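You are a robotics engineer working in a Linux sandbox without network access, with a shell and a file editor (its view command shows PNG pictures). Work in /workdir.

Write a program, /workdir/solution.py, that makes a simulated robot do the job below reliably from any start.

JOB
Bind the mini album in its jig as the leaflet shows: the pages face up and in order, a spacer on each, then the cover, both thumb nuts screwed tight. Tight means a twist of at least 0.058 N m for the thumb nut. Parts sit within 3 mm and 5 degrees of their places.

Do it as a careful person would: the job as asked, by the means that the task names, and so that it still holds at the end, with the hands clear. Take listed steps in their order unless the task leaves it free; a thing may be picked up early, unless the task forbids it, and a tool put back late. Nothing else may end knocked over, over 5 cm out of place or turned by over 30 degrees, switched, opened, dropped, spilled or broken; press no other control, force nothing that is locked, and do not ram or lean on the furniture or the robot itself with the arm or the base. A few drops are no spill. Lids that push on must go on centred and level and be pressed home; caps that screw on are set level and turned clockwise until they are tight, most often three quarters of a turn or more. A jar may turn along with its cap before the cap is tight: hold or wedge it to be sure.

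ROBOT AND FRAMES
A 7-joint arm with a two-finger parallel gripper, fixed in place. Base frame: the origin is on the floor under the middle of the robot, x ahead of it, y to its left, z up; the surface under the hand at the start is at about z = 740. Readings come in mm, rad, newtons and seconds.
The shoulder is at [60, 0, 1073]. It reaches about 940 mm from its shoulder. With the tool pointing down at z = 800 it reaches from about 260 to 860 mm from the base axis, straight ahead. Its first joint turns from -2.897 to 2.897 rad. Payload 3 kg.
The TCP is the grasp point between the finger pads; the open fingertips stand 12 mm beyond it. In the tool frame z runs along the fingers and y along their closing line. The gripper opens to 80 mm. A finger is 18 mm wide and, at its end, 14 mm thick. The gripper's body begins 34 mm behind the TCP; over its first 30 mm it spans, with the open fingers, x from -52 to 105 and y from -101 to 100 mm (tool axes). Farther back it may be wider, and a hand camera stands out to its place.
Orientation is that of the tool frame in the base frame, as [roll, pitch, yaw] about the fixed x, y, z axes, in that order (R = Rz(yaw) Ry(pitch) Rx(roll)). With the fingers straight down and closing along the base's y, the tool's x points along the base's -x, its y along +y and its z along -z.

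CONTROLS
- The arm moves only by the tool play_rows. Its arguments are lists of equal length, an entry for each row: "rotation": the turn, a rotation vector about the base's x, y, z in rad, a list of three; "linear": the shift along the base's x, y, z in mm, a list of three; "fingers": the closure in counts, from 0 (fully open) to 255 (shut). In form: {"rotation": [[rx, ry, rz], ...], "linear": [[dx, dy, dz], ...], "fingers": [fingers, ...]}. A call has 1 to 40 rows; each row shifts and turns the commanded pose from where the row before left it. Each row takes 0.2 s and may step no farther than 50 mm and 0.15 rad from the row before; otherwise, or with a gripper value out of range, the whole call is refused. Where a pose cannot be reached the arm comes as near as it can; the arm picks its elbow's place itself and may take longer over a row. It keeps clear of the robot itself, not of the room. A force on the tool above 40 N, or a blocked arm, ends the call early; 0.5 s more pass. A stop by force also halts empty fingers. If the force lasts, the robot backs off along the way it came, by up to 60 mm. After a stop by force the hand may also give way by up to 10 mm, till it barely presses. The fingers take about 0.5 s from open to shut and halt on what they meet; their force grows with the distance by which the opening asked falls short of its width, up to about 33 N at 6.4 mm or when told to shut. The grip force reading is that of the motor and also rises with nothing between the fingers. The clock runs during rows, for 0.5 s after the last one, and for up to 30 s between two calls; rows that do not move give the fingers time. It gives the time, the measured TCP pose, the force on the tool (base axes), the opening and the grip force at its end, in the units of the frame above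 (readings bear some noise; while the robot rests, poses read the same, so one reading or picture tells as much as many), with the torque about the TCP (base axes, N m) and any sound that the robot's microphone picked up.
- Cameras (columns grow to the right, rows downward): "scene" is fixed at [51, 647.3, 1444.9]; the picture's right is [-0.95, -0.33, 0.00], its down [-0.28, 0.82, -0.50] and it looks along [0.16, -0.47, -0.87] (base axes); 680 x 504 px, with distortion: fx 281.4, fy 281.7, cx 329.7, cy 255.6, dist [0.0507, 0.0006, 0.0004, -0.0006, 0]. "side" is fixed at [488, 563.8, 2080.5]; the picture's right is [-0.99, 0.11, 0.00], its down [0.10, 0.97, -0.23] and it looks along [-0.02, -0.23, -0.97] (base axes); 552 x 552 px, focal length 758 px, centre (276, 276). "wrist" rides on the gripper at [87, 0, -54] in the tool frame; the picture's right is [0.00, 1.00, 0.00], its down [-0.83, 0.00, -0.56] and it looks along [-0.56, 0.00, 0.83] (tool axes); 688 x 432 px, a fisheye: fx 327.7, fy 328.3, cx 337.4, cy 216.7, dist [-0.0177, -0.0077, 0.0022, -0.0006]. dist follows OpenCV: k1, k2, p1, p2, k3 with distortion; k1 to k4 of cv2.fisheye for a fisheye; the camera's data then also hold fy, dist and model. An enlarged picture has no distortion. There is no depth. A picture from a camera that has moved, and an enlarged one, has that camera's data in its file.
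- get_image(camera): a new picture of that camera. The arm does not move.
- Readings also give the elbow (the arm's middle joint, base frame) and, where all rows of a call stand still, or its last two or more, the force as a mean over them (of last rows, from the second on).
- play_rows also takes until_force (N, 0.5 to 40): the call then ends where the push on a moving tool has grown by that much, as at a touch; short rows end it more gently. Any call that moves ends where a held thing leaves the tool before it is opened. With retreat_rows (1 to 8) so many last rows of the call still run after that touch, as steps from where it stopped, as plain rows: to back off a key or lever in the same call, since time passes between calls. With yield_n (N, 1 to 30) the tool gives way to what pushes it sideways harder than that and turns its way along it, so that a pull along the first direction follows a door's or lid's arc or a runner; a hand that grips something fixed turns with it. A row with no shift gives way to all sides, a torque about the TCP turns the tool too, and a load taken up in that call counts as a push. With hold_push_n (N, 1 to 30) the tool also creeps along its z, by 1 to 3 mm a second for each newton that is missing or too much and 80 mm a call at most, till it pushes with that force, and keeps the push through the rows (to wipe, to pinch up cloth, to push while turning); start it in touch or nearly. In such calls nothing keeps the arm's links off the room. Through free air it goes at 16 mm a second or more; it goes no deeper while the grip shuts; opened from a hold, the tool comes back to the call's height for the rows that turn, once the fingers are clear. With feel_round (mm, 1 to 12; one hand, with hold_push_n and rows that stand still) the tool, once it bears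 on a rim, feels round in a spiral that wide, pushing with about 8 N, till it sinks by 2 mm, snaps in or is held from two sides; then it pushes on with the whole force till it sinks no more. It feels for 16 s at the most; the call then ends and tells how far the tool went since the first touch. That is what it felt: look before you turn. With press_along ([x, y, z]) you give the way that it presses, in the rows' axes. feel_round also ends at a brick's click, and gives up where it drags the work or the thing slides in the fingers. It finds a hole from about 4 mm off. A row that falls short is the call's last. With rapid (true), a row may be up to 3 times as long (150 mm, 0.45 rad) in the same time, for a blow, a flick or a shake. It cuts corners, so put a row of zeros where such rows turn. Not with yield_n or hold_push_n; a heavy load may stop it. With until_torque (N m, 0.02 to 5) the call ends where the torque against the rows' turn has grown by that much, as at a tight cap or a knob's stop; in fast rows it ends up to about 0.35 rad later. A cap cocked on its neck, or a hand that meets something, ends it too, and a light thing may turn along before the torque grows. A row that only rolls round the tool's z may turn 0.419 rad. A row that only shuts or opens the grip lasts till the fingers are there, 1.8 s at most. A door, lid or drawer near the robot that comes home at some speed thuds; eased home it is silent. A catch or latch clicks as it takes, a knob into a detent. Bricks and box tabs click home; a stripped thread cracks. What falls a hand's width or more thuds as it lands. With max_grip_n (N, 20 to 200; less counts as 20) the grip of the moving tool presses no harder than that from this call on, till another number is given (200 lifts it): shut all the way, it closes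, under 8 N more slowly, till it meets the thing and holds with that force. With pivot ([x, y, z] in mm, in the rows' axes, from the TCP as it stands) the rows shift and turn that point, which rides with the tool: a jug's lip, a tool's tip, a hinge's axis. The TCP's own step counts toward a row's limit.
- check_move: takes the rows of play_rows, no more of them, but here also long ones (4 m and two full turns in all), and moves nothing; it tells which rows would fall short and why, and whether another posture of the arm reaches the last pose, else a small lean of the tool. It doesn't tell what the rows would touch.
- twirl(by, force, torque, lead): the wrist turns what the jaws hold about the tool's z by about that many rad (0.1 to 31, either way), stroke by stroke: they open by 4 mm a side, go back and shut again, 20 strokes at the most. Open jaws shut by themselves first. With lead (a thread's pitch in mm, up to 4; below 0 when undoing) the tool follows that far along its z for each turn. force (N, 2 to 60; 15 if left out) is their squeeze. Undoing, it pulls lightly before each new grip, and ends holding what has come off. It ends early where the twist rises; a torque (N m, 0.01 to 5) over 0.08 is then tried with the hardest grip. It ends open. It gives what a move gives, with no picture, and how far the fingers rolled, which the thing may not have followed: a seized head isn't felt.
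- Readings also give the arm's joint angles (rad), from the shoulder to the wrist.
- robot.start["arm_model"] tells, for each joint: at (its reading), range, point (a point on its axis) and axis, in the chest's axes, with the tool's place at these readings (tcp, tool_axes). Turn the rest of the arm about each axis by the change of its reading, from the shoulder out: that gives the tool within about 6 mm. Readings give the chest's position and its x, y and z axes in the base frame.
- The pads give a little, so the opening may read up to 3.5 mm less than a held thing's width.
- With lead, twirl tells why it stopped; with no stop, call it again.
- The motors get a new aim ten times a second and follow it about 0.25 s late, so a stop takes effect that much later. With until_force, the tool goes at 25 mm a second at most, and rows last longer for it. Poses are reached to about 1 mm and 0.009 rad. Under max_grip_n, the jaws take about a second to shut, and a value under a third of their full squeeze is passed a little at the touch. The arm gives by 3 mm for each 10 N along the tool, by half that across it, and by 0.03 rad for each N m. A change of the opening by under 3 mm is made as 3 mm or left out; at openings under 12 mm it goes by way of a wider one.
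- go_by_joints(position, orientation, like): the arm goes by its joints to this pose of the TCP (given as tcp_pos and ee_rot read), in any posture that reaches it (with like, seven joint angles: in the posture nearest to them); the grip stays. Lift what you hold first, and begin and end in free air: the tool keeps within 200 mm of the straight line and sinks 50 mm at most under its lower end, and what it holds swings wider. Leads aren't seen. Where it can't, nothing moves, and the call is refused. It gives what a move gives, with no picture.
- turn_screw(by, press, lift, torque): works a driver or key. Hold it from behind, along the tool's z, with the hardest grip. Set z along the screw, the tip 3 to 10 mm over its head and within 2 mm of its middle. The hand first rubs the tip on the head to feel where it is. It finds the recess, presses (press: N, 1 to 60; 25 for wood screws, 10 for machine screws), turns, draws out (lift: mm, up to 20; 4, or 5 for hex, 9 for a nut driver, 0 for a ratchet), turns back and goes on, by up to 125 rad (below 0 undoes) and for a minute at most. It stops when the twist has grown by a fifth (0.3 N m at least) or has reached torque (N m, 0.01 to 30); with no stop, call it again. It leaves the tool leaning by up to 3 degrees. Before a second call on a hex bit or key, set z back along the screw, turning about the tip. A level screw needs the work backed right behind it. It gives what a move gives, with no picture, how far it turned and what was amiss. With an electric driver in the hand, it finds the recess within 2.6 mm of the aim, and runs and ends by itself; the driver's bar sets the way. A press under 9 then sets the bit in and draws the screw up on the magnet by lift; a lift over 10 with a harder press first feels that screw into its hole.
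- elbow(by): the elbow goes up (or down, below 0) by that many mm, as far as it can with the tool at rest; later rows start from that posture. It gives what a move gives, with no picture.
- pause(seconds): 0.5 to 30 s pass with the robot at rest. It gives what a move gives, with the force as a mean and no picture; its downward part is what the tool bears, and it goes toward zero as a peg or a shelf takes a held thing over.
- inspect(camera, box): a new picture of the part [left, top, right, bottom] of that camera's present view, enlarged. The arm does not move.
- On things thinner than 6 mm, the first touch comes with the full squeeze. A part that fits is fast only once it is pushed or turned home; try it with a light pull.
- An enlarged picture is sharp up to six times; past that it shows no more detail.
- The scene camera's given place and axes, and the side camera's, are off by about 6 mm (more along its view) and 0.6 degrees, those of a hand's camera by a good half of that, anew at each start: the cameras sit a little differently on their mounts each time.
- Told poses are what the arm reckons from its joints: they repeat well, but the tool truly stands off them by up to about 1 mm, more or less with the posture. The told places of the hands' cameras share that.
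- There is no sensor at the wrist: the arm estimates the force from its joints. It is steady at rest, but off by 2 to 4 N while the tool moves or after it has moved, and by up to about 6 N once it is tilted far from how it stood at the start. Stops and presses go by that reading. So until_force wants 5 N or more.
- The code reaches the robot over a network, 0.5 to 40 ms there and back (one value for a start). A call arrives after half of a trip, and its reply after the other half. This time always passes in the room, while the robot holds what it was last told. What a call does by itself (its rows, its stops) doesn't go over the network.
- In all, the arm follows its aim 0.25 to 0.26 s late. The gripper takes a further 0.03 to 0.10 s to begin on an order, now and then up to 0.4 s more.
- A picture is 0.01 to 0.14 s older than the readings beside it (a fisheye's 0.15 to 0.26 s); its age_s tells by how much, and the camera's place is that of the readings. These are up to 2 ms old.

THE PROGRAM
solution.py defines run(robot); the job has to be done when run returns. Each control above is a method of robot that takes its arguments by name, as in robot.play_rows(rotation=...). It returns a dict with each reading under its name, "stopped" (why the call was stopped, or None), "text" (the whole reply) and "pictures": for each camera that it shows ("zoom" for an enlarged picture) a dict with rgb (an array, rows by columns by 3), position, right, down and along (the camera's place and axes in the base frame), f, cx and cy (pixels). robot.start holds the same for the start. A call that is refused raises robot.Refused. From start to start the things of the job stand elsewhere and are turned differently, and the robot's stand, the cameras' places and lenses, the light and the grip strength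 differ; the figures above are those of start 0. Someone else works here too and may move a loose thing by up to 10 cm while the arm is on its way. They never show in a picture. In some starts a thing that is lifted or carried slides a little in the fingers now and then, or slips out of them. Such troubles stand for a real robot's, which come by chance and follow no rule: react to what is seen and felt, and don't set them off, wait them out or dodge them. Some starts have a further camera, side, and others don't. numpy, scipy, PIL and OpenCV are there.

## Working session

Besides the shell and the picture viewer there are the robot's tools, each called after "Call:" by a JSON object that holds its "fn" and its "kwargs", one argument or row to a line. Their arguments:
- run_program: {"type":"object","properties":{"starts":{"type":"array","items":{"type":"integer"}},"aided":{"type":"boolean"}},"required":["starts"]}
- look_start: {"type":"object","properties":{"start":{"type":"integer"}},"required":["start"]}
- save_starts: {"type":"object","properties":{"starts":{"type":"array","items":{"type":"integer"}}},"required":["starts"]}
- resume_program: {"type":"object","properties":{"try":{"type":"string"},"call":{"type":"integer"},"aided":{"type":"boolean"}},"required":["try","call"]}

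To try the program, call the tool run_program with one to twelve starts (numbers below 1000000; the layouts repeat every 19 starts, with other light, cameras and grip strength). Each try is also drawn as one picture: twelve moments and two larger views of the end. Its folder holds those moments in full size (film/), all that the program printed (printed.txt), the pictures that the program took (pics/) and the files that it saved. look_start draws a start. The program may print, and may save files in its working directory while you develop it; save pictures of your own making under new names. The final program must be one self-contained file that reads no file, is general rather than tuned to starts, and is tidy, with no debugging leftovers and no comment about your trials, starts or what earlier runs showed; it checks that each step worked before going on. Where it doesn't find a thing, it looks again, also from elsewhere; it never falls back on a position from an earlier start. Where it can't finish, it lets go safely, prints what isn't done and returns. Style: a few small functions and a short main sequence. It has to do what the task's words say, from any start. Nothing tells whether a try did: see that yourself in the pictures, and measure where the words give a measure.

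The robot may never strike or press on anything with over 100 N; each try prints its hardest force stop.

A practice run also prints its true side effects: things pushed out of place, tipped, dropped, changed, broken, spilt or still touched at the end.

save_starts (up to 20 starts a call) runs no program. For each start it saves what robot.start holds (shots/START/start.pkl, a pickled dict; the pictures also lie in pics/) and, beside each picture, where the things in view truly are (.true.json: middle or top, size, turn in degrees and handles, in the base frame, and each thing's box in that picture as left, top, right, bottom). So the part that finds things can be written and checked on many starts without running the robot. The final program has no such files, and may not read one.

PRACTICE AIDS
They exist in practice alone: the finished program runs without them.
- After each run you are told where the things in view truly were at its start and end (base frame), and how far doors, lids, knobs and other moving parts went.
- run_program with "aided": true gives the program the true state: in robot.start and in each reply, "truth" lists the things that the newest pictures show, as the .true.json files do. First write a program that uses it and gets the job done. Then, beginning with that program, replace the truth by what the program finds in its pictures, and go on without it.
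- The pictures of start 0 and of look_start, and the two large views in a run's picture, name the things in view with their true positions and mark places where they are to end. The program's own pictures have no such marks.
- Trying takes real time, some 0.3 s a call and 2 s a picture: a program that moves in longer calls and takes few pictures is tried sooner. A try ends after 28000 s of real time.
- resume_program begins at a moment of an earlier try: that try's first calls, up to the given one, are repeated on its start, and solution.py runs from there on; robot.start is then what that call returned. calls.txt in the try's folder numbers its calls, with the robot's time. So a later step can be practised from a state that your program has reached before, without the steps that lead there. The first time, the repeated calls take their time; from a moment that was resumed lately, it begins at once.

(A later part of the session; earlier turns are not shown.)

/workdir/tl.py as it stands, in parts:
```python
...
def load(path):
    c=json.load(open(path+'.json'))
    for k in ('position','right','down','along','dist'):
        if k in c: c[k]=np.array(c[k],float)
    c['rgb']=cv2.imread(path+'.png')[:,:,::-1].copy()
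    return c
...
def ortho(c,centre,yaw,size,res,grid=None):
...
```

View /workdir/v/a.png

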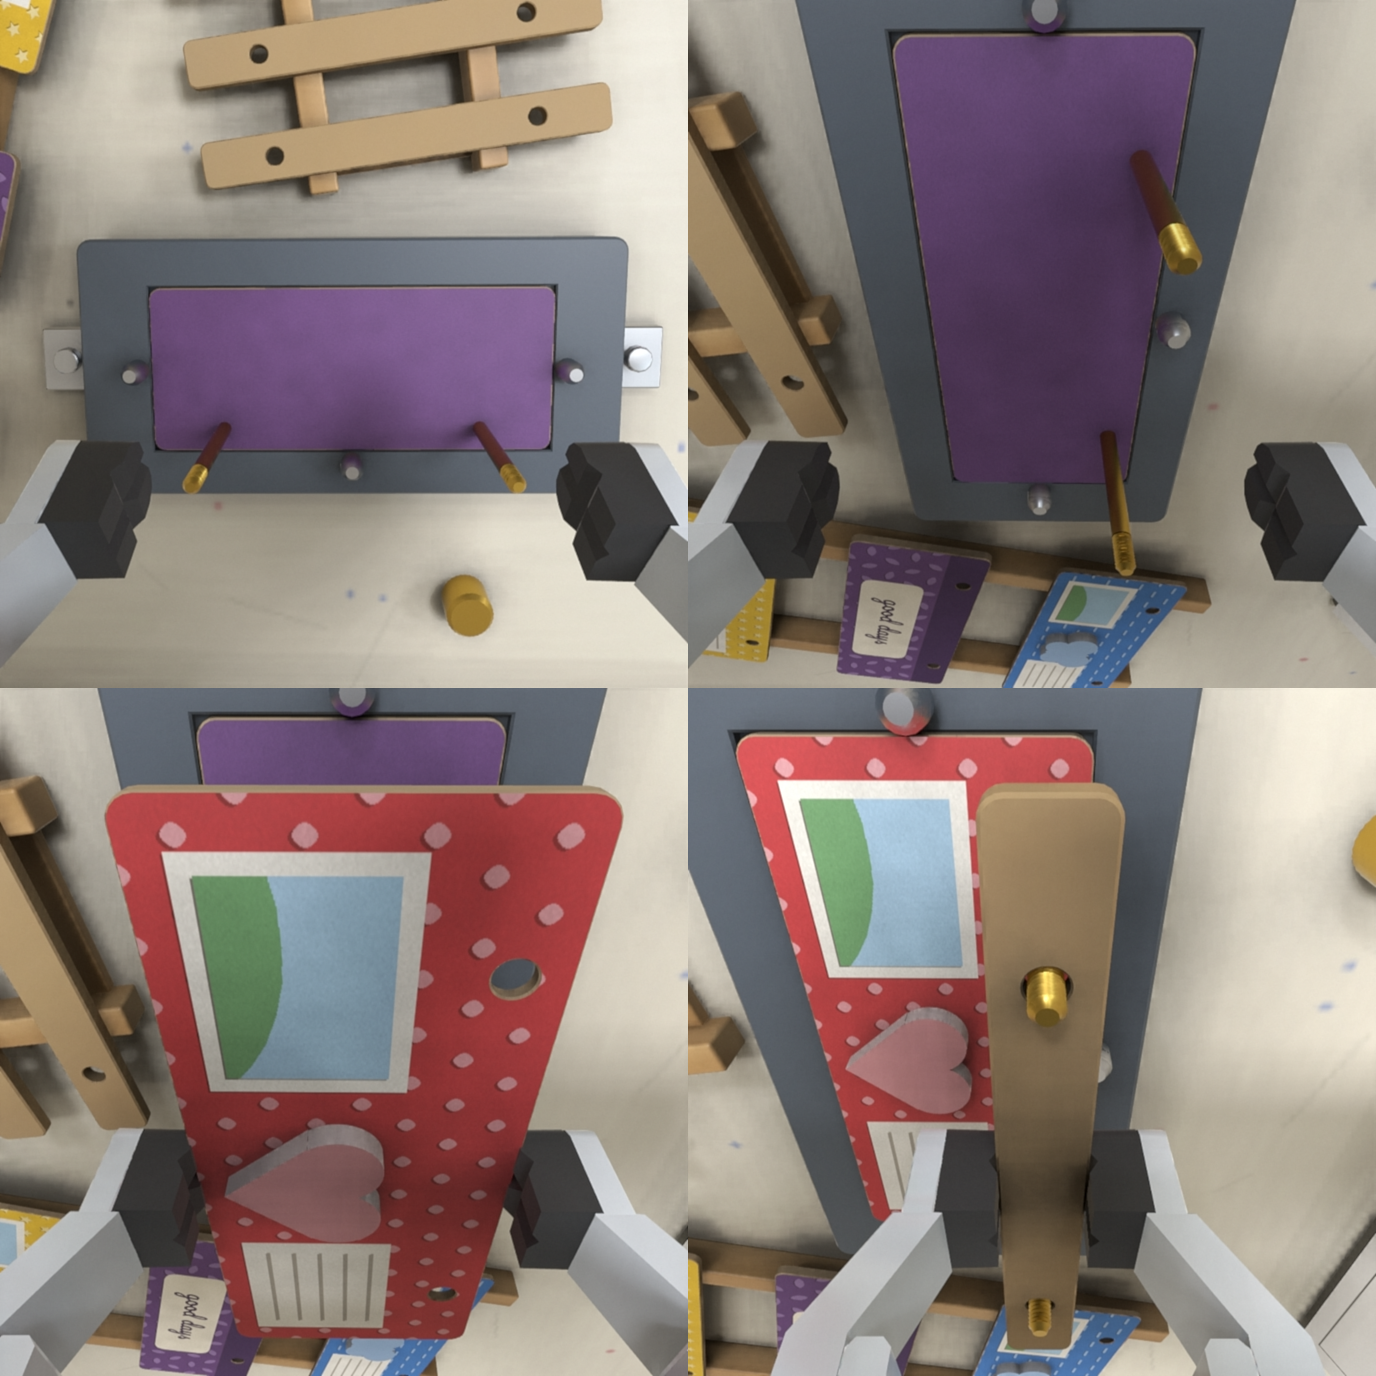

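```bash
cd /workdir; cat > explore3.py <<'E'
import numpy as np, pickle
from scipy.spatial.transform import Rotation as Rot
np.set_printoptions(suppress=True,linewidth=200)
def down(yaw):
    return Rot.from_euler('z',yaw)*Rot.from_euler('y',np.pi)
class Arm:
    def __init__(s,robot):
        s.r=robot; s.last=robot.start; s.f=0; s.cp=s.p; s.cR=s.R
    @property
    def p(s): return np.array(s.last['tcp_pos'])
    @property
    def R(s): return Rot.from_euler('xyz',s.last['ee_rot'])
    def rows(s,lin,rot,tag='',**kw):
        s.last=s.r.play_rows(rotation=[list(map(float,w)) for w in rot],linear=[list(map(float,d)) for d in lin],fingers=[s.f]*len(lin),**kw)
        for d,w in zip(lin,rot): s.cp=s.cp+d; s.cR=Rot.from_rotvec(w)*s.cR
        print(tag,'err',(s.p-s.cp).round(1),((s.R*s.cR.inv()).as_rotvec()*1000).round(),'q',(np.array(s.last['joint angles'])*1000).round().astype(int),s.last['stopped'] or '')
    def go(s,p,R=None,step=40,tag='go',**kw):
        R=s.cR if R is None else R
        d=np.array(p,float)-s.cp; w=(R*s.cR.inv()).as_rotvec()
        n=int(max(1,np.ceil(np.linalg.norm(d)/step),np.ceil(np.linalg.norm(w)/0.14)))
        s.rows([d/n]*n,[w/n]*n,tag,**kw)
    def dither(s,v,n,hold=1):
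        v=np.array(v,float); amp=[(-1)**k*(1-k/n) for k in range(n+1)]
        amp=np.repeat(amp,hold)
        st=np.diff([0]+list(amp))[:,None]*v
        s.rows(st[:,:3],st[:,3:],f'dither{n},{hold}')
def run(robot):
    a=Arm(robot)
    T=robot.start['truth']
    b=[t for t in T if t['name']=='album back'][0]; c=np.array(b['centre']); c[2]=0; y=np.radians(b['yaw'])
    ex=np.array([np.cos(y),np.sin(y),0]); ey=np.array([-np.sin(y),np.cos(y),0]); ez=np.array([0,0,1.])
    a.go(c+900*ez,down(y)); a.go(c+840*ez)
    for d in (ex,ey):
        for sg in (1,-1):
            for k in range(6): a.rows([0.4*sg*d],[np.zeros(3)],f'step{sg}')
    for sg in (1,-1):
        for k in range(5): a.rows([np.zeros(3)],[0.004*sg*ez],f'yaw{sg}')
    for k in range(4): a.rows([-3*ez],[np.zeros(3)],'down')
    a.rows([np.zeros(3)]*3,[np.zeros(3)]*3,'still')
    rng=np.random.default_rng(0)
    for k in range(9):
        a.go(c+850*ez+rng.normal(0,10,3)); a.go(c+830*ez)
        v=np.r_[1.5*ey+1.5*ez,0.012*ex+0.012*ey+0.012*ez]
        a.dither(v,*((6,1),(12,1),(6,2))[k%3])
    a.go(c+21*ey-45*ex+835*ez-40*ey,down(y+np.pi/2)*Rot.from_euler('y',-0.3))
    r=robot.get_image(camera='wrist')['pictures']['wrist']
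    import sys; sys.path.insert(0,'/workdir')
    d=c+21*ey-45*ex+792*ez-r['position']; x,yy,z=d@r['right'],d@r['down'],d@r['along']; t=np.arctan2(np.hypot(x,yy),z)
    u,v=r['cx']+r['f']*t*x/np.hypot(x,yy),r['cy']+r['f']*t*yy/np.hypot(x,yy)
    robot.inspect(camera='wrist',box=[int(u-55),int(v-55),int(u+55),int(v+55)])
    robot.inspect(camera='wrist',box=[150,295,260,405])
    a.go(c+900*ez,down(y))
E
cp explore3.py solution.py
```

```text
(no output)
```

Call:
{"fn": "run_program", "kwargs": {
  "starts": [0],
  "aided": true
}}

```text
start 0: the program ran to its end; ended at 75 s after 73 calls; force stops 0; side effects: none; picture: runs/004_start0/film.png
truly, at the start (base frame, mm): heart page middle [331.0, 414.0, 755.0], turned -29.0 degrees; spacer strip middle [408.0, 176.0, 754.0], turned -37.0 degrees; star page middle [570.0, 105.0, 755.0], turned -64.0 degrees; spacer strip middle [428.0, 204.0, 754.0], turned -37.0 degrees; leaf page middle [285.0, 337.0, 755.0], turned -32.0 degrees; spacer strip middle [449.0, 231.0, 754.0], turned -37.0 degrees; butterfly page middle [726.0, 193.0, 755.0], turned -58.0 degrees; spacer strip middle [469.0, 258.0, 754.0], turned -37.0 degrees; flower page middle [377.0, 491.0, 755.0], turned -33.0 degrees; spacer strip middle [489.0, 285.0, 754.0], turned -37.0 degrees; album cover middle [648.0, 149.0, 753.0], turned -60.0 degrees; thumb nut middle [436.0, 554.0, 746.0], turned 18.0 degrees; thumb nut middle [597.0, 430.0, 746.0], turned 108.0 degrees; spacer rest middle [449.0, 231.0, 746.0], turned -37.0 degrees; album back middle [559.0, 329.0, 778.0], turned -45.0 degrees; page rest middle [648.0, 149.0, 746.0], turned -61.0 degrees
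truly, at the end (base frame, mm): heart page middle [331.0, 414.0, 755.0], turned -29.0 degrees; spacer strip middle [408.0, 176.0, 754.0], turned -37.0 degrees; star page middle [570.0, 105.0, 755.0], turned -64.0 degrees; spacer strip middle [428.0, 204.0, 754.0], turned -37.0 degrees; leaf page middle [285.0, 337.0, 755.0], turned -32.0 degrees; spacer strip middle [449.0, 231.0, 754.0], turned -37.0 degrees; butterfly page middle [726.0, 193.0, 755.0], turned -58.0 degrees; spacer strip middle [469.0, 258.0, 754.0], turned -37.0 degrees; flower page middle [377.0, 491.0, 755.0], turned -33.0 degrees; spacer strip middle [489.0, 285.0, 754.0], turned -37.0 degrees; album cover middle [648.0, 149.0, 753.0], turned -60.0 degrees; thumb nut middle [436.0, 554.0, 746.0], turned 18.0 degrees; thumb nut middle [597.0, 430.0, 746.0], turned 108.0 degrees; album back middle [559.0, 329.0, 778.0], turned -45.0 degrees; spacer rest middle [449.0, 231.0, 746.0], turned -37.0 degrees; leaflet middle [723.0, 513.0, 873.0], turned -46.0 degrees
37   -7  599 1372] 
down err [0.4 0.  0.2] [-0.  0.  2.] q [ 574  513    7 2035   -7  593 1372] 
still err [0.3 0.  0.2] [-0.  0.  2.] q [ 574  513    7 2035   -7  593 1372] 
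go err [ 0.5 -0.3  0.4] [ 0. -0. -0.] q [ 572  456    7 2040   -5  648 1367] 
go err [ 0.4 -0.2  0.8] [-0.  0.  2.] q [ 576  508    7 2035   -5  597 1370] 
dither6,1 err [ 0.6 -0.1  0. ] [ 3. -5. -0.] q [ 576  508    5 2039   -5  588 1372] 
go err [ 0.3  0.1 -0.1] [ 1.  2. -0.] q [ 567  456    5 2049   -2  635 1360] 
go err [ 0.3 -0.3 -0.2] [ 3.  0. -0.] q [ 576  510    7 2037   -3  593 1368] 
dither12,1 err [ 0.7 -0.  -0.7] [-3. -0.  1.] q [ 579  513    3 2033   -5  597 1374] 
go err [-0.1  0.2 -0.7] [-4.  1.  1.] q [ 581  520    3 1974   -5  651 1375] 
go err [ 0.2 -0.1 -0.6] [-1. -2.  1.] q [ 579  511    3 2037   -5  593 1374] 
dither6,2 err [ 0.7  0.2 -0.5] [-3. -0.  1.] q [ 581  513    2 2033   -5  597 1372] 
go err [ 0.4 -0.1 -1. ] [-1. -2.  1.] q [ 583  438    2 2094   -5  609 1375] 
go err [ 0.4  0.2 -1. ] [-3. -0.  1.] q [ 581  513    2 2033   -5  597 1372] 
dither6,1 err [ 1.2  0.2 -1.5] [ 0.  1. -0.] q [ 579  515    3 2032   -2  595 1368] 
go err [ 0.4 -0.2 -1.4] [ 1. -1. -2.] q [ 595  450    5 2119   -3  571 1389] 
go err [ 0.3  0.5 -1. ] [ 0.  3. -0.] q [ 579  513    3 2033    0  597 1368] 
dither12,1 err [ 0.8  0.5 -1.9] [ 3.  1. -3.] q [ 579  515    3 2035    3  592 1367] 
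go err [ 0.8  0.5 -2.2] [ 3.  1. -3.] q [ 578  459    3 2075    3  606 1367] 
go err [ 1.2  0.1 -0.8] [ 3.  1. -3.] q [ 579  513    3 2035    3  593 1367] 
dither6,2 err [ 1.3  0.2 -2.1] [-3. -3. -3.] q [ 585  517   -3 2032   -3  592 1374] 
go err [ 0.3  0.7 -1.8] [-4. -2. -3.] q [ 597  497   -2 2000   -3  644 1388] 
go err [ 1.5  0.4 -1.4] [-2. -4. -3.] q [ 585  515   -3 2033   -2  592 1372] 
dither6,1 err [ 1.2  0.7 -1.9] [ 4. -1. -0.] q [ 581  515    2 2033    3  590 1365] 
go err [ 1.5  0.5 -2.7] [3. 1. 2.] q [ 562  487   -2 2005    7  649 1339] 
go err [ 1.8  0.4 -1.9] [ 3. -2. -0.] q [ 583  517    0 2033    3  588 1365] 
dither12,1 err [ 1.3  0.8 -2.3] [ 5.  0. -1.] q [ 583  517    0 2033    5  590 1365] 
go err [ 0.6  0.3 -2.3] [ 4.  2. -1.] q [ 576  508   -2 2005    7  627 1356] 
go err [ 1.4  0.9 -1.9] [ 4. -1. -1.] q [ 583  517    0 2033    5  590 1365] 
dither6,2 err [ 1.4  0.8 -2.9] [ 4. -1. -1.] q [ 585  518   -2 2033    5  586 1365] 
go err [ 0.7  0.8 -2.3] [-2.  0.  5.] q [ 300  447  283 2309 -424  122  164] 
go err [ 1.6  1.  -3.2] [ 2.  3. -2.] q [ 553  382   30 2030  -10  730 1375]
```

```bash
cd /workdir; head -42 runs/004_start0/printed.txt; ls runs/004_start0/pics; python3 - <<'E'
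from tl import *
import glob
f=sorted(glob.glob('runs/004_start0/pics/*zoom.png'))
cv2.imwrite('v/a.png',np.hstack([cv2.imread(x) for x in f]))
E
```

```text
go err [0.4 0.5 0.5] [-1.  1. -3.] q [ 574  372    9 2033   -7  737 1377] 
go err [0.6 0.1 0.3] [ 0. -0.  2.] q [ 574  489    9 2037   -7  616 1372] 
step1 err [-0.1  0.2  0.1] [ 0. -0.  2.] q [ 574  489    9 2039   -7  616 1372] 
step1 err [ 0.  -0.4  0.2] [ 0. -0.  2.] q [ 572  489    9 2039   -7  614 1370] 
step1 err [-0.3 -0.2  0.2] [ 0. -0.  2.] q [ 572  489    9 2039   -7  614 1370] 
step1 err [0.2 0.  0. ] [-1.  1.  2.] q [ 571  489    9 2037   -7  616 1368] 
step1 err [-0.2  0.5  0.3] [ 0. -0.  2.] q [ 572  489    9 2037   -7  616 1368] 
step1 err [ 0.  -0.4  0.3] [ 0. -0.  2.] q [ 571  489    9 2039   -7  616 1367] 
step-1 err [ 0.3 -0.6  0.3] [ 0. -0.  2.] q [ 571  489    9 2039   -7  616 1367] 
step-1 err [0.2 0.  0.4] [ 0. -0.  2.] q [ 572  489    9 2037   -7  616 1368] 
step-1 err [ 0.5 -0.4  0.4] [ 0. -0.  2.] q [ 572  489    9 2037   -7  616 1368] 
step-1 err [ 0.7 -0.6  0.4] [ 0. -0.  2.] q [ 572  489    9 2037   -7  616 1368] 
step-1 err [0.9 0.3 0.2] [ 0. -0.  2.] q [ 574  489    9 2037   -7  616 1370] 
step-1 err [ 0.  -0.3  0.2] [ 0. -0.  2.] q [ 574  487    9 2040   -7  614 1370] 
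step1 err [ 0.4 -0.2  0.4] [ 0. -0.  2.] q [ 574  489    9 2037   -7  616 1370] 
step1 err [0.2 0.3 0.2] [ 0. -0.  2.] q [ 574  490    9 2035   -7  618 1372] 
step1 err [-0.  -0.   0.2] [ 0. -0.  2.] q [ 574  490    9 2035   -7  618 1372] 
step1 err [ 0.6 -0.2  0.1] [-1.  1.  2.] q [ 574  492    9 2032   -7  620 1372] 
step1 err [ 0.3 -0.4  0.2] [ 0. -0.  2.] q [ 574  492    9 2032   -7  618 1372] 
step1 err [ 0.  -0.7  0.2] [ 0. -0.  2.] q [ 574  492    9 2032   -7  618 1372] 
step-1 err [ 0.3 -0.4  0.2] [ 0. -0.  2.] q [ 574  492    9 2032   -7  618 1372] 
step-1 err [ 0.6 -0.1  0.2] [ 0. -0.  2.] q [ 574  492    9 2032   -7  618 1372] 
step-1 err [0.9 0.2 0.2] [ 0. -0.  2.] q [ 574  492    9 2032   -7  618 1372] 
step-1 err [0.3 0.2 0.1] [ 0. -0.  2.] q [ 574  490    9 2035   -7  616 1372] 
step-1 err [0.6 0.4 0. ] [ 0. -0.  2.] q [ 574  490    9 2035   -7  616 1372] 
step-1 err [ 0.2 -0.1  0. ] [ 0. -0.  2.] q [ 574  489    9 2039   -7  614 1372] 
yaw1 err [ 0.1  0.  -0.1] [ 0. -0. -2.] q [ 574  489    9 2039   -7  614 1372] 
yaw1 err [ 0.1  0.  -0.1] [ 0. -0. -6.] q [ 574  489    9 2039   -7  614 1372] 
yaw1 err [ 0.1  0.  -0.1] [-0.  0. -1.] q [ 572  489   10 2039   -9  614 1363] 
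yaw1 err [ 0.1  0.  -0.1] [-0.  0. -5.] q [ 572  489   10 2039   -9  614 1363] 
yaw1 err [ 0.1  0.  -0.1] [-0.  0. -1.] q [ 571  489   12 2039   -9  614 1356] 
yaw-1 err [ 0.1  0.  -0.1] [-0.  0.  3.] q [ 571  489   12 2039   -9  614 1356] 
yaw-1 err [ 0.1  0.  -0.1] [-0.  0. -1.] q [ 572  489   10 2039   -9  614 1363] 
yaw-1 err [ 0.1  0.  -0.1] [-0.  0.  3.] q [ 572  489   10 2039   -9  614 1363] 
yaw-1 err [ 0.1 -0.1 -0.1] [-0.  0. -2.] q [ 574  489    9 2039   -7  614 1372] 
yaw-1 err [ 0.1 -0.1 -0.1] [-0.  0.  2.] q [ 574  489    9 2039   -7  614 1372] 
down err [ 0.1  0.  -0.1] [-1.  1.  2.] q [ 574  496    9 2039   -7  609 1372] 
down err [-0.1  0.  -0.2] [-0.  0.  2.] q [ 574  501    9 2037   -7  604 1372] 
down err [0.2 0.2 0. ] [-0.  0.  2.] q [ 574  508    7 2037   -7  599 1372] 
down err [0.4 0.  0.2] [-0.  0.  2.] q [ 574  513    7 2035   -7  593 1372] 
still err [0.3 0.  0.2] [-0.  0.  2.] q [ 574  513    7 2035   -7  593 1372] 
go err [ 0.5 -0.3  0.4] [ 0. -0. -0.] q [ 572  456    7 2040   -5  648 1367] 
000_scene.json
000_scene.png
000_side.json
000_side.png
000_wrist.json
000_wrist.png
082_wrist.json
082_wrist.png
083_zoom.json
083_zoom.png
084_zoom.json
084_zoom.png
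```

View /workdir/v/a.png

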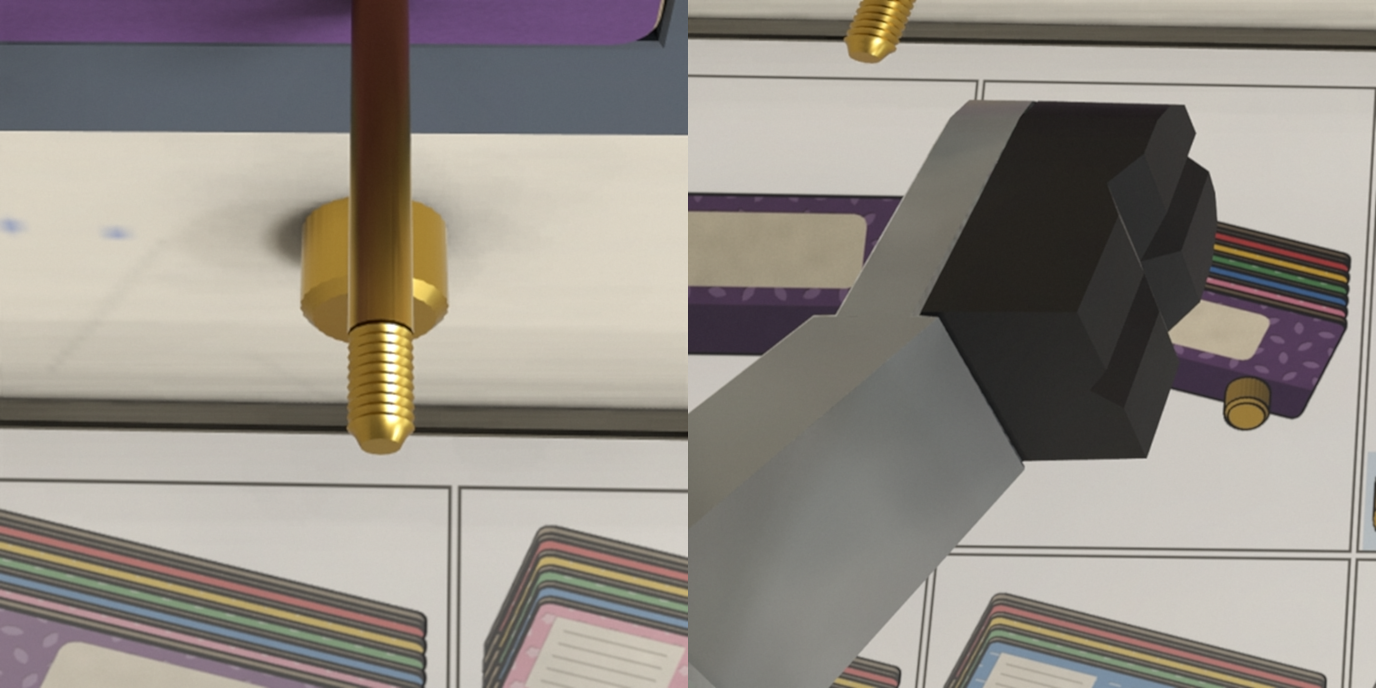

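```bash
cd /workdir; grep -n "album back" runs/003_start0/printed.txt | sed 's/.*album back/back/' | head -12; python3 - <<'E'
s=open('explore3.py').read()
s=s[:s.index('def run')].replace("print(tag,'err',","print(tag,'p',s.p,'err',").replace(",'q',(np.array(s.last['joint angles'])*1000).round().astype(int)","")
s+='''
def run(robot):
    a=Arm(robot)
    c=np.array([559.,329,0]); y=np.radians(-45); ez=np.array([0,0,1.]); Z=np.zeros(3)
    a.go(c+900*ez,down(y)); a.go(c+860*ez)
    for k in range(6):
        p=c+860*ez+[0.2*k,0.2*k,0]; R=down(y+0.002*k)
        a.last=robot.go_by_joints(position=p.tolist(),orientation=R.as_euler('xyz').tolist(),like=a.last['joint angles'])
        a.cp,a.cR=p,R
        print('JOINTS t',a.last['clock'],a.p,(a.p-p).round(1),((a.R*R.inv()).as_rotvec()*1000).round())
        a.rows([-10*ez],[Z],'down'); a.rows([-10*ez],[Z],'down')
    for k in range(10):
        a.rows([np.array([10.2,0,0]),np.array([-10.,0,0])],[Z,Z],'x+.2')
    for k in range(10):
        a.rows([np.array([0,10.,0])],[Z],'  y+10'); a.rows([np.array([0,-9.8,0])],[Z],'y-9.8')
    for k in range(14):
        a.rows([np.array([0.2,0,0])],[Z],'x.2')
    for k in range(8):
        a.rows([np.array([0.2,0,0])],[Z],'x.2 yield',yield_n=20)
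    for k in range(8):
        a.rows([np.array([0.2,0,0])],[Z],'x.2 until',until_force=20)
'''
open('solution.py','w').write(s)
E
```

```text
back', [560.0, 329.0, 778.0], -45.0, 0)]
back', [559.0, 329.0, 778.0], -45.0, 0)]
back', [559.0, 329.0, 778.0], -45.0, 0)]
back', [559.0, 329.0, 778.0], -45.0, 0)]
back', [559.0, 329.0, 778.0], -45.0, 0)]
back', [559.0, 329.0, 778.0], -45.0, 0)]
back', [557.0, 328.0, 780.0], -48.0, 3)]
back', [557.0, 327.0, 779.0], -47.0, 3)]
back', [559.0, 328.0, 779.0], -46.0, 3)]
back', [559.0, 328.0, 779.0], -46.0, 3)]
back', [559.0, 328.0, 779.0], -46.0, 3)]
```

Call:
{"fn": "run_program", "kwargs": {
  "starts": [0]
}}

```text
start 0: the program ran to its end; ended at 61 s after 80 calls; force stops 0; side effects: none; picture: runs/005_start0/film.png
truly, at the start (base frame, mm): heart page middle [331.0, 414.0, 755.0], turned -29.0 degrees; spacer strip middle [408.0, 176.0, 754.0], turned -37.0 degrees; star page middle [570.0, 105.0, 755.0], turned -64.0 degrees; spacer strip middle [428.0, 204.0, 754.0], turned -37.0 degrees; leaf page middle [285.0, 337.0, 755.0], turned -32.0 degrees; spacer strip middle [449.0, 231.0, 754.0], turned -37.0 degrees; butterfly page middle [726.0, 193.0, 755.0], turned -58.0 degrees; spacer strip middle [469.0, 258.0, 754.0], turned -37.0 degrees; flower page middle [377.0, 491.0, 755.0], turned -33.0 degrees; spacer strip middle [489.0, 285.0, 754.0], turned -37.0 degrees; album cover middle [648.0, 149.0, 753.0], turned -60.0 degrees; thumb nut middle [436.0, 554.0, 746.0], turned 18.0 degrees; thumb nut middle [597.0, 430.0, 746.0], turned 108.0 degrees; spacer rest middle [449.0, 231.0, 746.0], turned -37.0 degrees; album back middle [559.0, 329.0, 778.0], turned -45.0 degrees; page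 rest middle [648.0, 149.0, 746.0], turned -61.0 degrees
truly, at the end (base frame, mm): heart page middle [331.0, 414.0, 755.0], turned -29.0 degrees; spacer strip middle [408.0, 176.0, 754.0], turned -37.0 degrees; star page middle [570.0, 105.0, 755.0], turned -64.0 degrees; spacer strip middle [428.0, 204.0, 754.0], turned -37.0 degrees; leaf page middle [285.0, 337.0, 755.0], turned -32.0 degrees; spacer strip middle [449.0, 231.0, 754.0], turned -37.0 degrees; butterfly page middle [726.0, 193.0, 755.0], turned -58.0 degrees; spacer strip middle [469.0, 258.0, 754.0], turned -37.0 degrees; flower page middle [377.0, 491.0, 755.0], turned -33.0 degrees; spacer strip middle [489.0, 285.0, 754.0], turned -37.0 degrees; album cover middle [648.0, 149.0, 753.0], turned -60.0 degrees; thumb nut middle [436.0, 554.0, 746.0], turned 18.0 degrees; thumb nut middle [597.0, 430.0, 746.0], turned 108.0 degrees; album back middle [559.0, 329.0, 778.0], turned -45.0 degrees; spacer rest middle [449.0, 231.0, 746.0], turned -37.0 degrees; page rest middle [648.0, 149.0, 746.0], turned -61.0 degrees
.3] err [-0.7  0.3  0.3] [ 0. -0.  1.] 
  y+10 p [561.3 341.1 840.4] err [-0.7 -0.1  0.4] [-1.  1.  1.] 
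y-9.8 p [562.  331.2 839.9] err [-0.  -0.2 -0.1] [ 0. -0.  1.] 
  y+10 p [561.4 341.  840. ] err [-0.6 -0.4  0. ] [-1.  1.  1.] 
y-9.8 p [562.1 332.  840.2] err [0.1 0.4 0.2] [ 0. -0.  1.] 
  y+10 p [561.4 341.4 840. ] err [-0.6 -0.2  0. ] [-1.  1.  1.] 
y-9.8 p [562.1 331.5 839.9] err [ 0.1 -0.3 -0.1] [ 0. -0.  1.] 
  y+10 p [562.3 341.8 840.4] err [0.3 0.  0.4] [-1.  1.  1.] 
y-9.8 p [561.9 332.3 840. ] err [-0.1  0.3  0. ] [ 0. -0.  1.] 
x.2 p [561.9 332.4 839.9] err [-0.3  0.4 -0.1] [ 0. -0.  1.] 
x.2 p [561.9 332.4 839.9] err [-0.5  0.4 -0.1] [ 0. -0.  1.] 
x.2 p [561.9 332.4 839.9] err [-0.7  0.4 -0.1] [ 0. -0.  1.] 
x.2 p [563.3 331.8 840. ] err [ 0.5 -0.2  0. ] [ 0. -0.  1.] 
x.2 p [563.2 331.8 840. ] err [ 0.2 -0.2  0. ] [ 0. -0.  1.] 
x.2 p [563.3 331.8 840.1] err [ 0.1 -0.2  0.1] [ 0. -0.  1.] 
x.2 p [563.2 331.8 840. ] err [-0.2 -0.2  0. ] [ 0. -0.  1.] 
x.2 p [563.3 331.8 840. ] err [-0.3 -0.2  0. ] [ 0. -0.  1.] 
x.2 p [563.2 331.8 840. ] err [-0.6 -0.2  0. ] [ 0. -0.  1.] 
x.2 p [564.1 332.2 839.9] err [ 0.1  0.2 -0.1] [ 0. -0.  1.] 
x.2 p [564.1 332.2 839.9] err [-0.1  0.2 -0.1] [ 0. -0.  1.] 
x.2 p [564.1 332.2 839.9] err [-0.3  0.2 -0.1] [ 0. -0.  1.] 
x.2 p [564.1 332.2 839.9] err [-0.5  0.2 -0.1] [ 0. -0.  1.] 
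x.2 p [564.1 332.2 839.9] err [-0.7  0.2 -0.1] [ 0. -0.  1.] 
x.2 yield p [565.  332.3 840. ] err [-0.   0.3  0. ] [-1.  1.  1.] 
x.2 yield p [565.1 332.4 840. ] err [-0.1  0.4  0. ] [ 0. -0.  1.] 
x.2 yield p [565.1 332.4 840. ] err [-0.3  0.4  0. ] [ 0. -0.  1.] 
x.2 yield p [565.1 332.4 840. ] err [-0.5  0.4  0. ] [ 0. -0.  1.] 
x.2 yield p [565.5 331.5 839.9] err [-0.3 -0.5 -0.1] [ 0. -0.  1.] 
x.2 yield p [566.1 331.7 839.8] err [ 0.1 -0.3 -0.2] [-1.  1.  1.] 
x.2 yield p [566.1 331.8 840. ] err [-0.1 -0.2  0. ] [ 0. -0.  1.] 
x.2 yield p [566.1 331.8 839.9] err [-0.3 -0.2 -0.1] [ 0. -0.  1.] 
x.2 until p [566.1 331.8 839.9] err [-0.5 -0.2 -0.1] [ 0. -0.  1.] 
x.2 until p [567.  332.1 840.2] err [0.2 0.1 0.2] [-1.  1.  1.] 
x.2 until p [567.  332.1 840.2] err [-0.   0.1  0.2] [ 0. -0.  1.] 
x.2 until p [567.  332.2 840.2] err [-0.2  0.2  0.2] [ 0. -0.  1.] 
x.2 until p [567.1 332.1 840.2] err [-0.3  0.1  0.2] [ 0. -0.  1.] 
x.2 until p [567.1 332.1 840.2] err [-0.5  0.1  0.2] [ 0. -0.  1.] 
x.2 until p [567.9 332.4 840.2] err [0.1 0.4 0.2] [-1.  1.  1.] 
x.2 until p [567.9 332.5 840.2] err [-0.1  0.5  0.2] [ 0. -0.  1.]
```

```bash
cd /workdir; cat $(ls -d runs/* | tail -1)/printed.txt | cut -c1-120
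```

```text
go p [559.4 329.5 900.5] err [0.4 0.5 0.5] [-1.  1. -3.] 
go p [559.9 328.6 860.7] err [ 0.9 -0.4  0.7] [ 0. -0.  2.] 
JOINTS t 3.4 [559.5 329.  860.4] [0.5 0.  0.4] [ 0. -0.  2.]
down p [559.4 329.  849.4] err [ 0.4  0.  -0.6] [-1.  1.  2.] 
down p [559.2 329.  840.3] err [0.2 0.  0.3] [ 0. -0.  2.] 
JOINTS t 5.6 [559.1 328.7 860.3] [-0.1 -0.5  0.3] [ 0. -0. -0.]
down p [559.2 328.9 850.1] err [ 0.  -0.3  0.1] [-1.  1. -0.] 
down p [559.5 329.  840.4] err [ 0.3 -0.2  0.4] [ 0. -0. -0.] 
JOINTS t 7.8 [559.  329.  860.2] [-0.4 -0.4  0.2] [ 0. -0. -2.]
down p [559.5 329.1 849.9] err [ 0.1 -0.3 -0.1] [-1.  1. -2.] 
down p [559.6 329.2 839.9] err [ 0.2 -0.2 -0.1] [ 0. -0. -2.] 
JOINTS t 10.0 [559.3 329.8 859.6] [-0.3  0.2 -0.4] [-1.  1. -4.]
down p [559.7 329.6 850.6] err [0.1 0.  0.6] [ 0. -0. -4.] 
down p [559.7 329.6 840.1] err [0.1 0.  0.1] [ 0. -0. -4.] 
JOINTS t 12.2 [559.4 329.4 859.7] [-0.4 -0.4 -0.3] [-0.  0.  3.]
down p [559.7 329.4 849.4] err [-0.1 -0.4 -0.6] [-1.  1.  3.] 
down p [559.8 329.6 840.2] err [ 0.  -0.2  0.2] [-0.  0.  3.] 
JOINTS t 14.5 [559.9 329.5 859.8] [-0.1 -0.5 -0.2] [-0.  0.  1.]
down p [559.9 329.7 849.8] err [-0.1 -0.3 -0.2] [-1.  1.  1.] 
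down p [560.  329.9 840.1] err [ 0.  -0.1  0.1] [-0.  0.  1.] 
x+.2 p [560.3 329.5 839.7] err [ 0.1 -0.5 -0.3] [-0.  0.  1.] 
x+.2 p [560.2 329.1 839.8] err [-0.2 -0.9 -0.2] [-0.  0.  1.] 
x+.2 p [560.5 329.3 839.8] err [-0.1 -0.7 -0.2] [-0.  0.  1.] 
x+.2 p [561.  329.5 840.5] err [ 0.2 -0.5  0.5] [-0.  0.  1.] 
x+.2 p [561.3 329.2 839.7] err [ 0.3 -0.8 -0.3] [-0.  0. -1.] 
x+.2 p [561.1 329.9 840. ] err [-0.1 -0.1  0. ] [-0.  0.  1.] 
x+.2 p [561.4 330.  839.7] err [-0.   0.  -0.3] [-0.  0. -1.] 
x+.2 p [561.6 329.9 840. ] err [-0.  -0.1  0. ] [-0.  0. -1.] 
x+.2 p [561.6 330.2 840.2] err [-0.2  0.2  0.2] [ 0. -0.  1.] 
x+.2 p [561.9 330.1 839.8] err [-0.1  0.1 -0.2] [-0.  0. -1.] 
  y+10 p [561.7 339.8 839.9] err [-0.3 -0.2 -0.1] [-1.  1.  1.] 
y-9.8 p [561.4 330.2 839.9] err [-0.6  0.  -0.1] [ 0. -0.  1.] 
  y+10 p [561.5 340.1 840.1] err [-0.5 -0.1  0.1] [-1.  1.  1.] 
y-9.8 p [561.9 330.7 839.8] err [-0.1  0.3 -0.2] [ 0. -0.  1.] 
  y+10 p [561.4 340.5 839.9] err [-0.6  0.1 -0.1] [-1.  1.  1.] 
y-9.8 p [561.8 330.8 840.1] err [-0.2  0.2  0.1] [ 0. -0. -1.] 
  y+10 p [561.8 340.5 839.9] err [-0.2 -0.1 -0.1] [-1.  1.  1.] 
y-9.8 p [561.6 331.  839.9] err [-0.4  0.2 -0.1] [ 0. -0.  1.] 
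  y+10 p [561.6 340.8 840.1] err [-0.4  0.   0.1] [-1.  1.  1.] 
y-9.8 p [561.9 331.3 840.2] err [-0.1  0.3  0.2] [ 0. -0.  1.] 
  y+10 p [561.9 341.  840.1] err [-0.1  0.   0.1] [-1.  1.  1.] 
y-9.8 p [561.3 331.5 840.3] err [-0.7  0.3  0.3] [ 0. -0.  1.] 
  y+10 p [561.3 341.1 840.4] err [-0.7 -0.1  0.4] [-1.  1.  1.] 
y-9.8 p [562.  331.2 839.9] err [-0.  -0.2 -0.1] [ 0. -0.  1.] 
  y+10 p [561.4 341.  840. ] err [-0.6 -0.4  0. ] [-1.  1.  1.] 
y-9.8 p [562.1 332.  840.2] err [0.1 0.4 0.2] [ 0. -0.  1.] 
  y+10 p [561.4 341.4 840. ] err [-0.6 -0.2  0. ] [-1.  1.  1.] 
y-9.8 p [562.1 331.5 839.9] err [ 0.1 -0.3 -0.1] [ 0. -0.  1.] 
  y+10 p [562.3 341.8 840.4] err [0.3 0.  0.4] [-1.  1.  1.] 
y-9.8 p [561.9 332.3 840. ] err [-0.1  0.3  0. ] [ 0. -0.  1.] 
x.2 p [561.9 332.4 839.9] err [-0.3  0.4 -0.1] [ 0. -0.  1.] 
x.2 p [561.9 332.4 839.9] err [-0.5  0.4 -0.1] [ 0. -0.  1.] 
x.2 p [561.9 332.4 839.9] err [-0.7  0.4 -0.1] [ 0. -0.  1.] 
x.2 p [563.3 331.8 840. ] err [ 0.5 -0.2  0. ] [ 0. -0.  1.] 
x.2 p [563.2 331.8 840. ] err [ 0.2 -0.2  0. ] [ 0. -0.  1.] 
x.2 p [563.3 331.8 840.1] err [ 0.1 -0.2  0.1] [ 0. -0.  1.] 
x.2 p [563.2 331.8 840. ] err [-0.2 -0.2  0. ] [ 0. -0.  1.] 
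x.2 p [563.3 331.8 840. ] err [-0.3 -0.2  0. ] [ 0. -0.  1.] 
x.2 p [563.2 331.8 840. ] err [-0.6 -0.2  0. ] [ 0. -0.  1.] 
x.2 p [564.1 332.2 839.9] err [ 0.1  0.2 -0.1] [ 0. -0.  1.] 
x.2 p [564.1 332.2 839.9] err [-0.1  0.2 -0.1] [ 0. -0.  1.] 
x.2 p [564.1 332.2 839.9] err [-0.3  0.2 -0.1] [ 0. -0.  1.] 
x.2 p [564.1 332.2 839.9] err [-0.5  0.2 -0.1] [ 0. -0.  1.] 
x.2 p [564.1 332.2 839.9] err [-0.7  0.2 -0.1] [ 0. -0.  1.] 
x.2 yield p [565.  332.3 840. ] err [-0.   0.3  0. ] [-1.  1.  1.] 
x.2 yield p [565.1 332.4 840. ] err [-0.1  0.4  0. ] [ 0. -0.  1.] 
x.2 yield p [565.1 332.4 840. ] err [-0.3  0.4  0. ] [ 0. -0.  1.] 
x.2 yield p [565.1 332.4 840. ] err [-0.5  0.4  0. ] [ 0. -0.  1.] 
x.2 yield p [565.5 331.5 839.9] err [-0.3 -0.5 -0.1] [ 0. -0.  1.] 
x.2 yield p [566.1 331.7 839.8] err [ 0.1 -0.3 -0.2] [-1.  1.  1.] 
x.2 yield p [566.1 331.8 840. ] err [-0.1 -0.2  0. ] [ 0. -0.  1.] 
x.2 yield p [566.1 331.8 839.9] err [-0.3 -0.2 -0.1] [ 0. -0.  1.] 
x.2 until p [566.1 331.8 839.9] err [-0.5 -0.2 -0.1] [ 0. -0.  1.] 
x.2 until p [567.  332.1 840.2] err [0.2 0.1 0.2] [-1.  1.  1.] 
x.2 until p [567.  332.1 840.2] err [-0.   0.1  0.2] [ 0. -0.  1.] 
x.2 until p [567.  332.2 840.2] err [-0.2  0.2  0.2] [ 0. -0.  1.] 
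x.2 until p [567.1 332.1 840.2] err [-0.3  0.1  0.2] [ 0. -0.  1.] 
x.2 until p [567.1 332.1 840.2] err [-0.5  0.1  0.2] [ 0. -0.  1.] 
x.2 until p [567.9 332.4 840.2] err [0.1 0.4 0.2] [-1.  1.  1.] 
x.2 until p [567.9 332.5 840.2] err [-0.1  0.5  0.2] [ 0. -0.  1.] 
```

```bash
cd /workdir; cat > colstat.py <<'E'
import json,sys,collections
from tl import *
def white(rgb):
    p=rgb[::4,::4].reshape(-1,3).astype(float)+1
    sat=1-p.min(1)/p.max(1); v=p.sum(1)
    p=p[(sat<0.35)&(p.max(1)<250)]; v=p.sum(1)
    return np.median(p[v>np.percentile(v,60)],0)
S=collections.defaultdict(list)
for s in range(19):
    for cam in ('scene','side','wrist'):
        c=load(f'shots/{s}/pics/000_{cam}'); w=white(c['rgb'])
        S[cam,'white'].append(np.r_[np.log(w[0]/w[1]),np.log(w[2]/w[1]),np.log(w[1]/200)])
        for t in json.load(open(f'shots/{s}/pics/000_{cam}.true.json'))['things']:
            n=t['name']; cen=np.array(t['centre']); y=np.radians(t['yaw'])
            def samp(off,size,z):
                cc=cen+np.array([-np.sin(y),np.cos(y),0])*off; cc[2]=z
                im=ortho(c,cc,y,size,1.0).reshape(-1,3).astype(float)
                return im[im.sum(1)>0]
            if n.endswith('page') or n=='album cover': px=samp(0,(136,54),754)
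            elif n=='album back': px=samp(0,(100,30),759)
            elif n=='spacer strip': px=samp(0,(136,60),756)
            elif n=='thumb nut': px=samp(0,(40,40),748)
            else: continue
            if len(px)<50: continue
            def add(n,px,top):
                l=np.log((px+8)/(w+8)); ch=np.c_[l[:,0]-l[:,1],l[:,2]-l[:,1],l[:,1]]
                m=np.hypot(ch[:,0],ch[:,1]); k=m>=np.percentile(m,top)
                S[cam,n].append(np.median(ch[k],0))
            add(n,px,{'thumb nut':88,'album back':0,'spacer strip':55}.get(n,55))
            if n=='album back':
                px=samp(-37,(100,6),759)
                if len(px)>50: add('jig',px,0)
for k in sorted(S,key=lambda k:k[::-1]):
    a=np.array(S[k]); print(f'{k[1]:15s}{k[0]:6s}',len(a),np.median(a,0).round(2),np.percentile(a,10,0).round(2),np.percentile(a,90,0).round(2))
E
python3 colstat.py
```

```text
album back     scene  14 [ 0.28  0.46 -0.82] [ 0.26  0.44 -1.01] [ 0.3   0.49 -0.76]
album back     side   14 [ 0.26  0.44 -0.84] [ 0.24  0.42 -0.98] [ 0.27  0.46 -0.76]
album back     wrist  14 [ 0.28  0.47 -0.82] [ 0.26  0.45 -1.04] [ 0.29  0.49 -0.77]
album cover    scene  19 [ 0.26  0.42 -1.03] [ 0.21  0.24 -1.15] [ 0.28  0.45 -0.84]
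album cover    side   19 [ 0.26  0.44 -1.09] [ 0.25  0.42 -1.24] [ 0.28  0.47 -0.98]
album cover    wrist  18 [ 0.26  0.46 -1.03] [ 0.25  0.42 -1.23] [ 0.27  0.47 -0.88]
butterfly page scene  19 [-0.34  0.35 -0.46] [-0.37  0.21 -0.56] [-0.18  0.38 -0.39]
butterfly page side   19 [-0.41  0.4  -0.57] [-0.43  0.38 -0.66] [-0.38  0.42 -0.48]
butterfly page wrist  18 [-0.38  0.38 -0.45] [-0.41  0.31 -0.59] [-0.3   0.4  -0.31]
flower page    scene  19 [ 0.29  0.18 -0.17] [ 0.22  0.15 -0.24] [ 0.32  0.19 -0.08]
flower page    side   19 [ 0.31  0.19 -0.23] [ 0.22  0.17 -0.31] [ 0.34  0.2  -0.11]
flower page    wrist  18 [ 0.29  0.19 -0.19] [ 0.14  0.17 -1.7 ] [ 0.32  0.2  -0.11]
heart page     scene  19 [ 0.7   0.06 -0.71] [ 0.57  0.05 -0.79] [ 0.76  0.07 -0.55]
heart page     side   19 [ 0.7   0.07 -0.72] [ 0.66  0.06 -0.85] [ 0.76  0.08 -0.63]
heart page     wrist  16 [ 0.69  0.07 -0.65] [ 0.41  0.06 -0.92] [ 0.77  0.08 -0.58]
jig            scene  14 [-0.08  0.11 -0.68] [-0.08  0.09 -0.82] [-0.01  0.14 -0.55]
jig            side   14 [-0.08  0.11 -0.68] [-0.09  0.05 -0.79] [-0.02  0.13 -0.45]
jig            wrist  14 [-0.08  0.13 -0.65] [-0.09  0.11 -0.84] [-0.07  0.14 -0.58]
leaf page      scene  19 [-0.36 -0.25 -0.14] [-0.38 -0.28 -0.21] [-0.3  -0.22 -0.07]
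leaf page      side   19 [-0.36 -0.25 -0.19] [-0.39 -0.27 -0.27] [-0.27 -0.16 -0.11]
leaf page      wrist  14 [-0.36 -0.23 -0.14] [-0.4  -0.28 -2.19] [-0.17 -0.11 -0.05]
spacer strip   scene  95 [ 0.13 -0.22 -0.32] [ 0.12 -0.24 -0.55] [ 0.15 -0.2  -0.24]
spacer strip   side   95 [ 0.12 -0.21 -0.29] [ 0.11 -0.23 -0.43] [ 0.14 -0.19 -0.24]
spacer strip   wrist  92 [ 0.12 -0.21 -0.28] [ 0.11 -0.24 -0.45] [ 0.14 -0.19 -0.2 ]
star page      scene  19 [ 0.13 -0.67 -0.17] [ 0.12 -0.74 -0.35] [ 0.15 -0.47 -0.09]
star page      side   19 [ 0.15 -0.77 -0.19] [ 0.09 -0.82 -0.34] [ 0.16 -0.44 -0.09]
star page      wrist  17 [ 0.14 -0.76 -0.13] [ 0.13 -0.81 -0.31] [ 0.15 -0.72 -0.03]
thumb nut      scene  38 [ 0.17 -0.61 -0.57] [ 0.11 -0.74 -0.68] [ 0.2  -0.36 -0.45]
thumb nut      side   38 [ 0.19 -0.7  -0.55] [ 0.12 -0.74 -0.63] [ 0.21 -0.56 -0.1 ]
thumb nut      wrist  38 [ 0.2  -0.72 -0.56] [ 0.16 -0.78 -0.66] [ 0.21 -0.52 -0.46]
white          scene  19 [ 0.05 -0.07 -0.1 ] [ 0.01 -0.12 -0.19] [ 0.09 -0.03 -0.02]
white          side   19 [ 0.05 -0.08 -0.02] [ 0.04 -0.12 -0.13] [ 0.09 -0.05  0.01]
white          wrist  19 [ 0.05 -0.09 -0.07] [ 0.03 -0.12 -0.15] [ 0.09 -0.05  0.  ]
```

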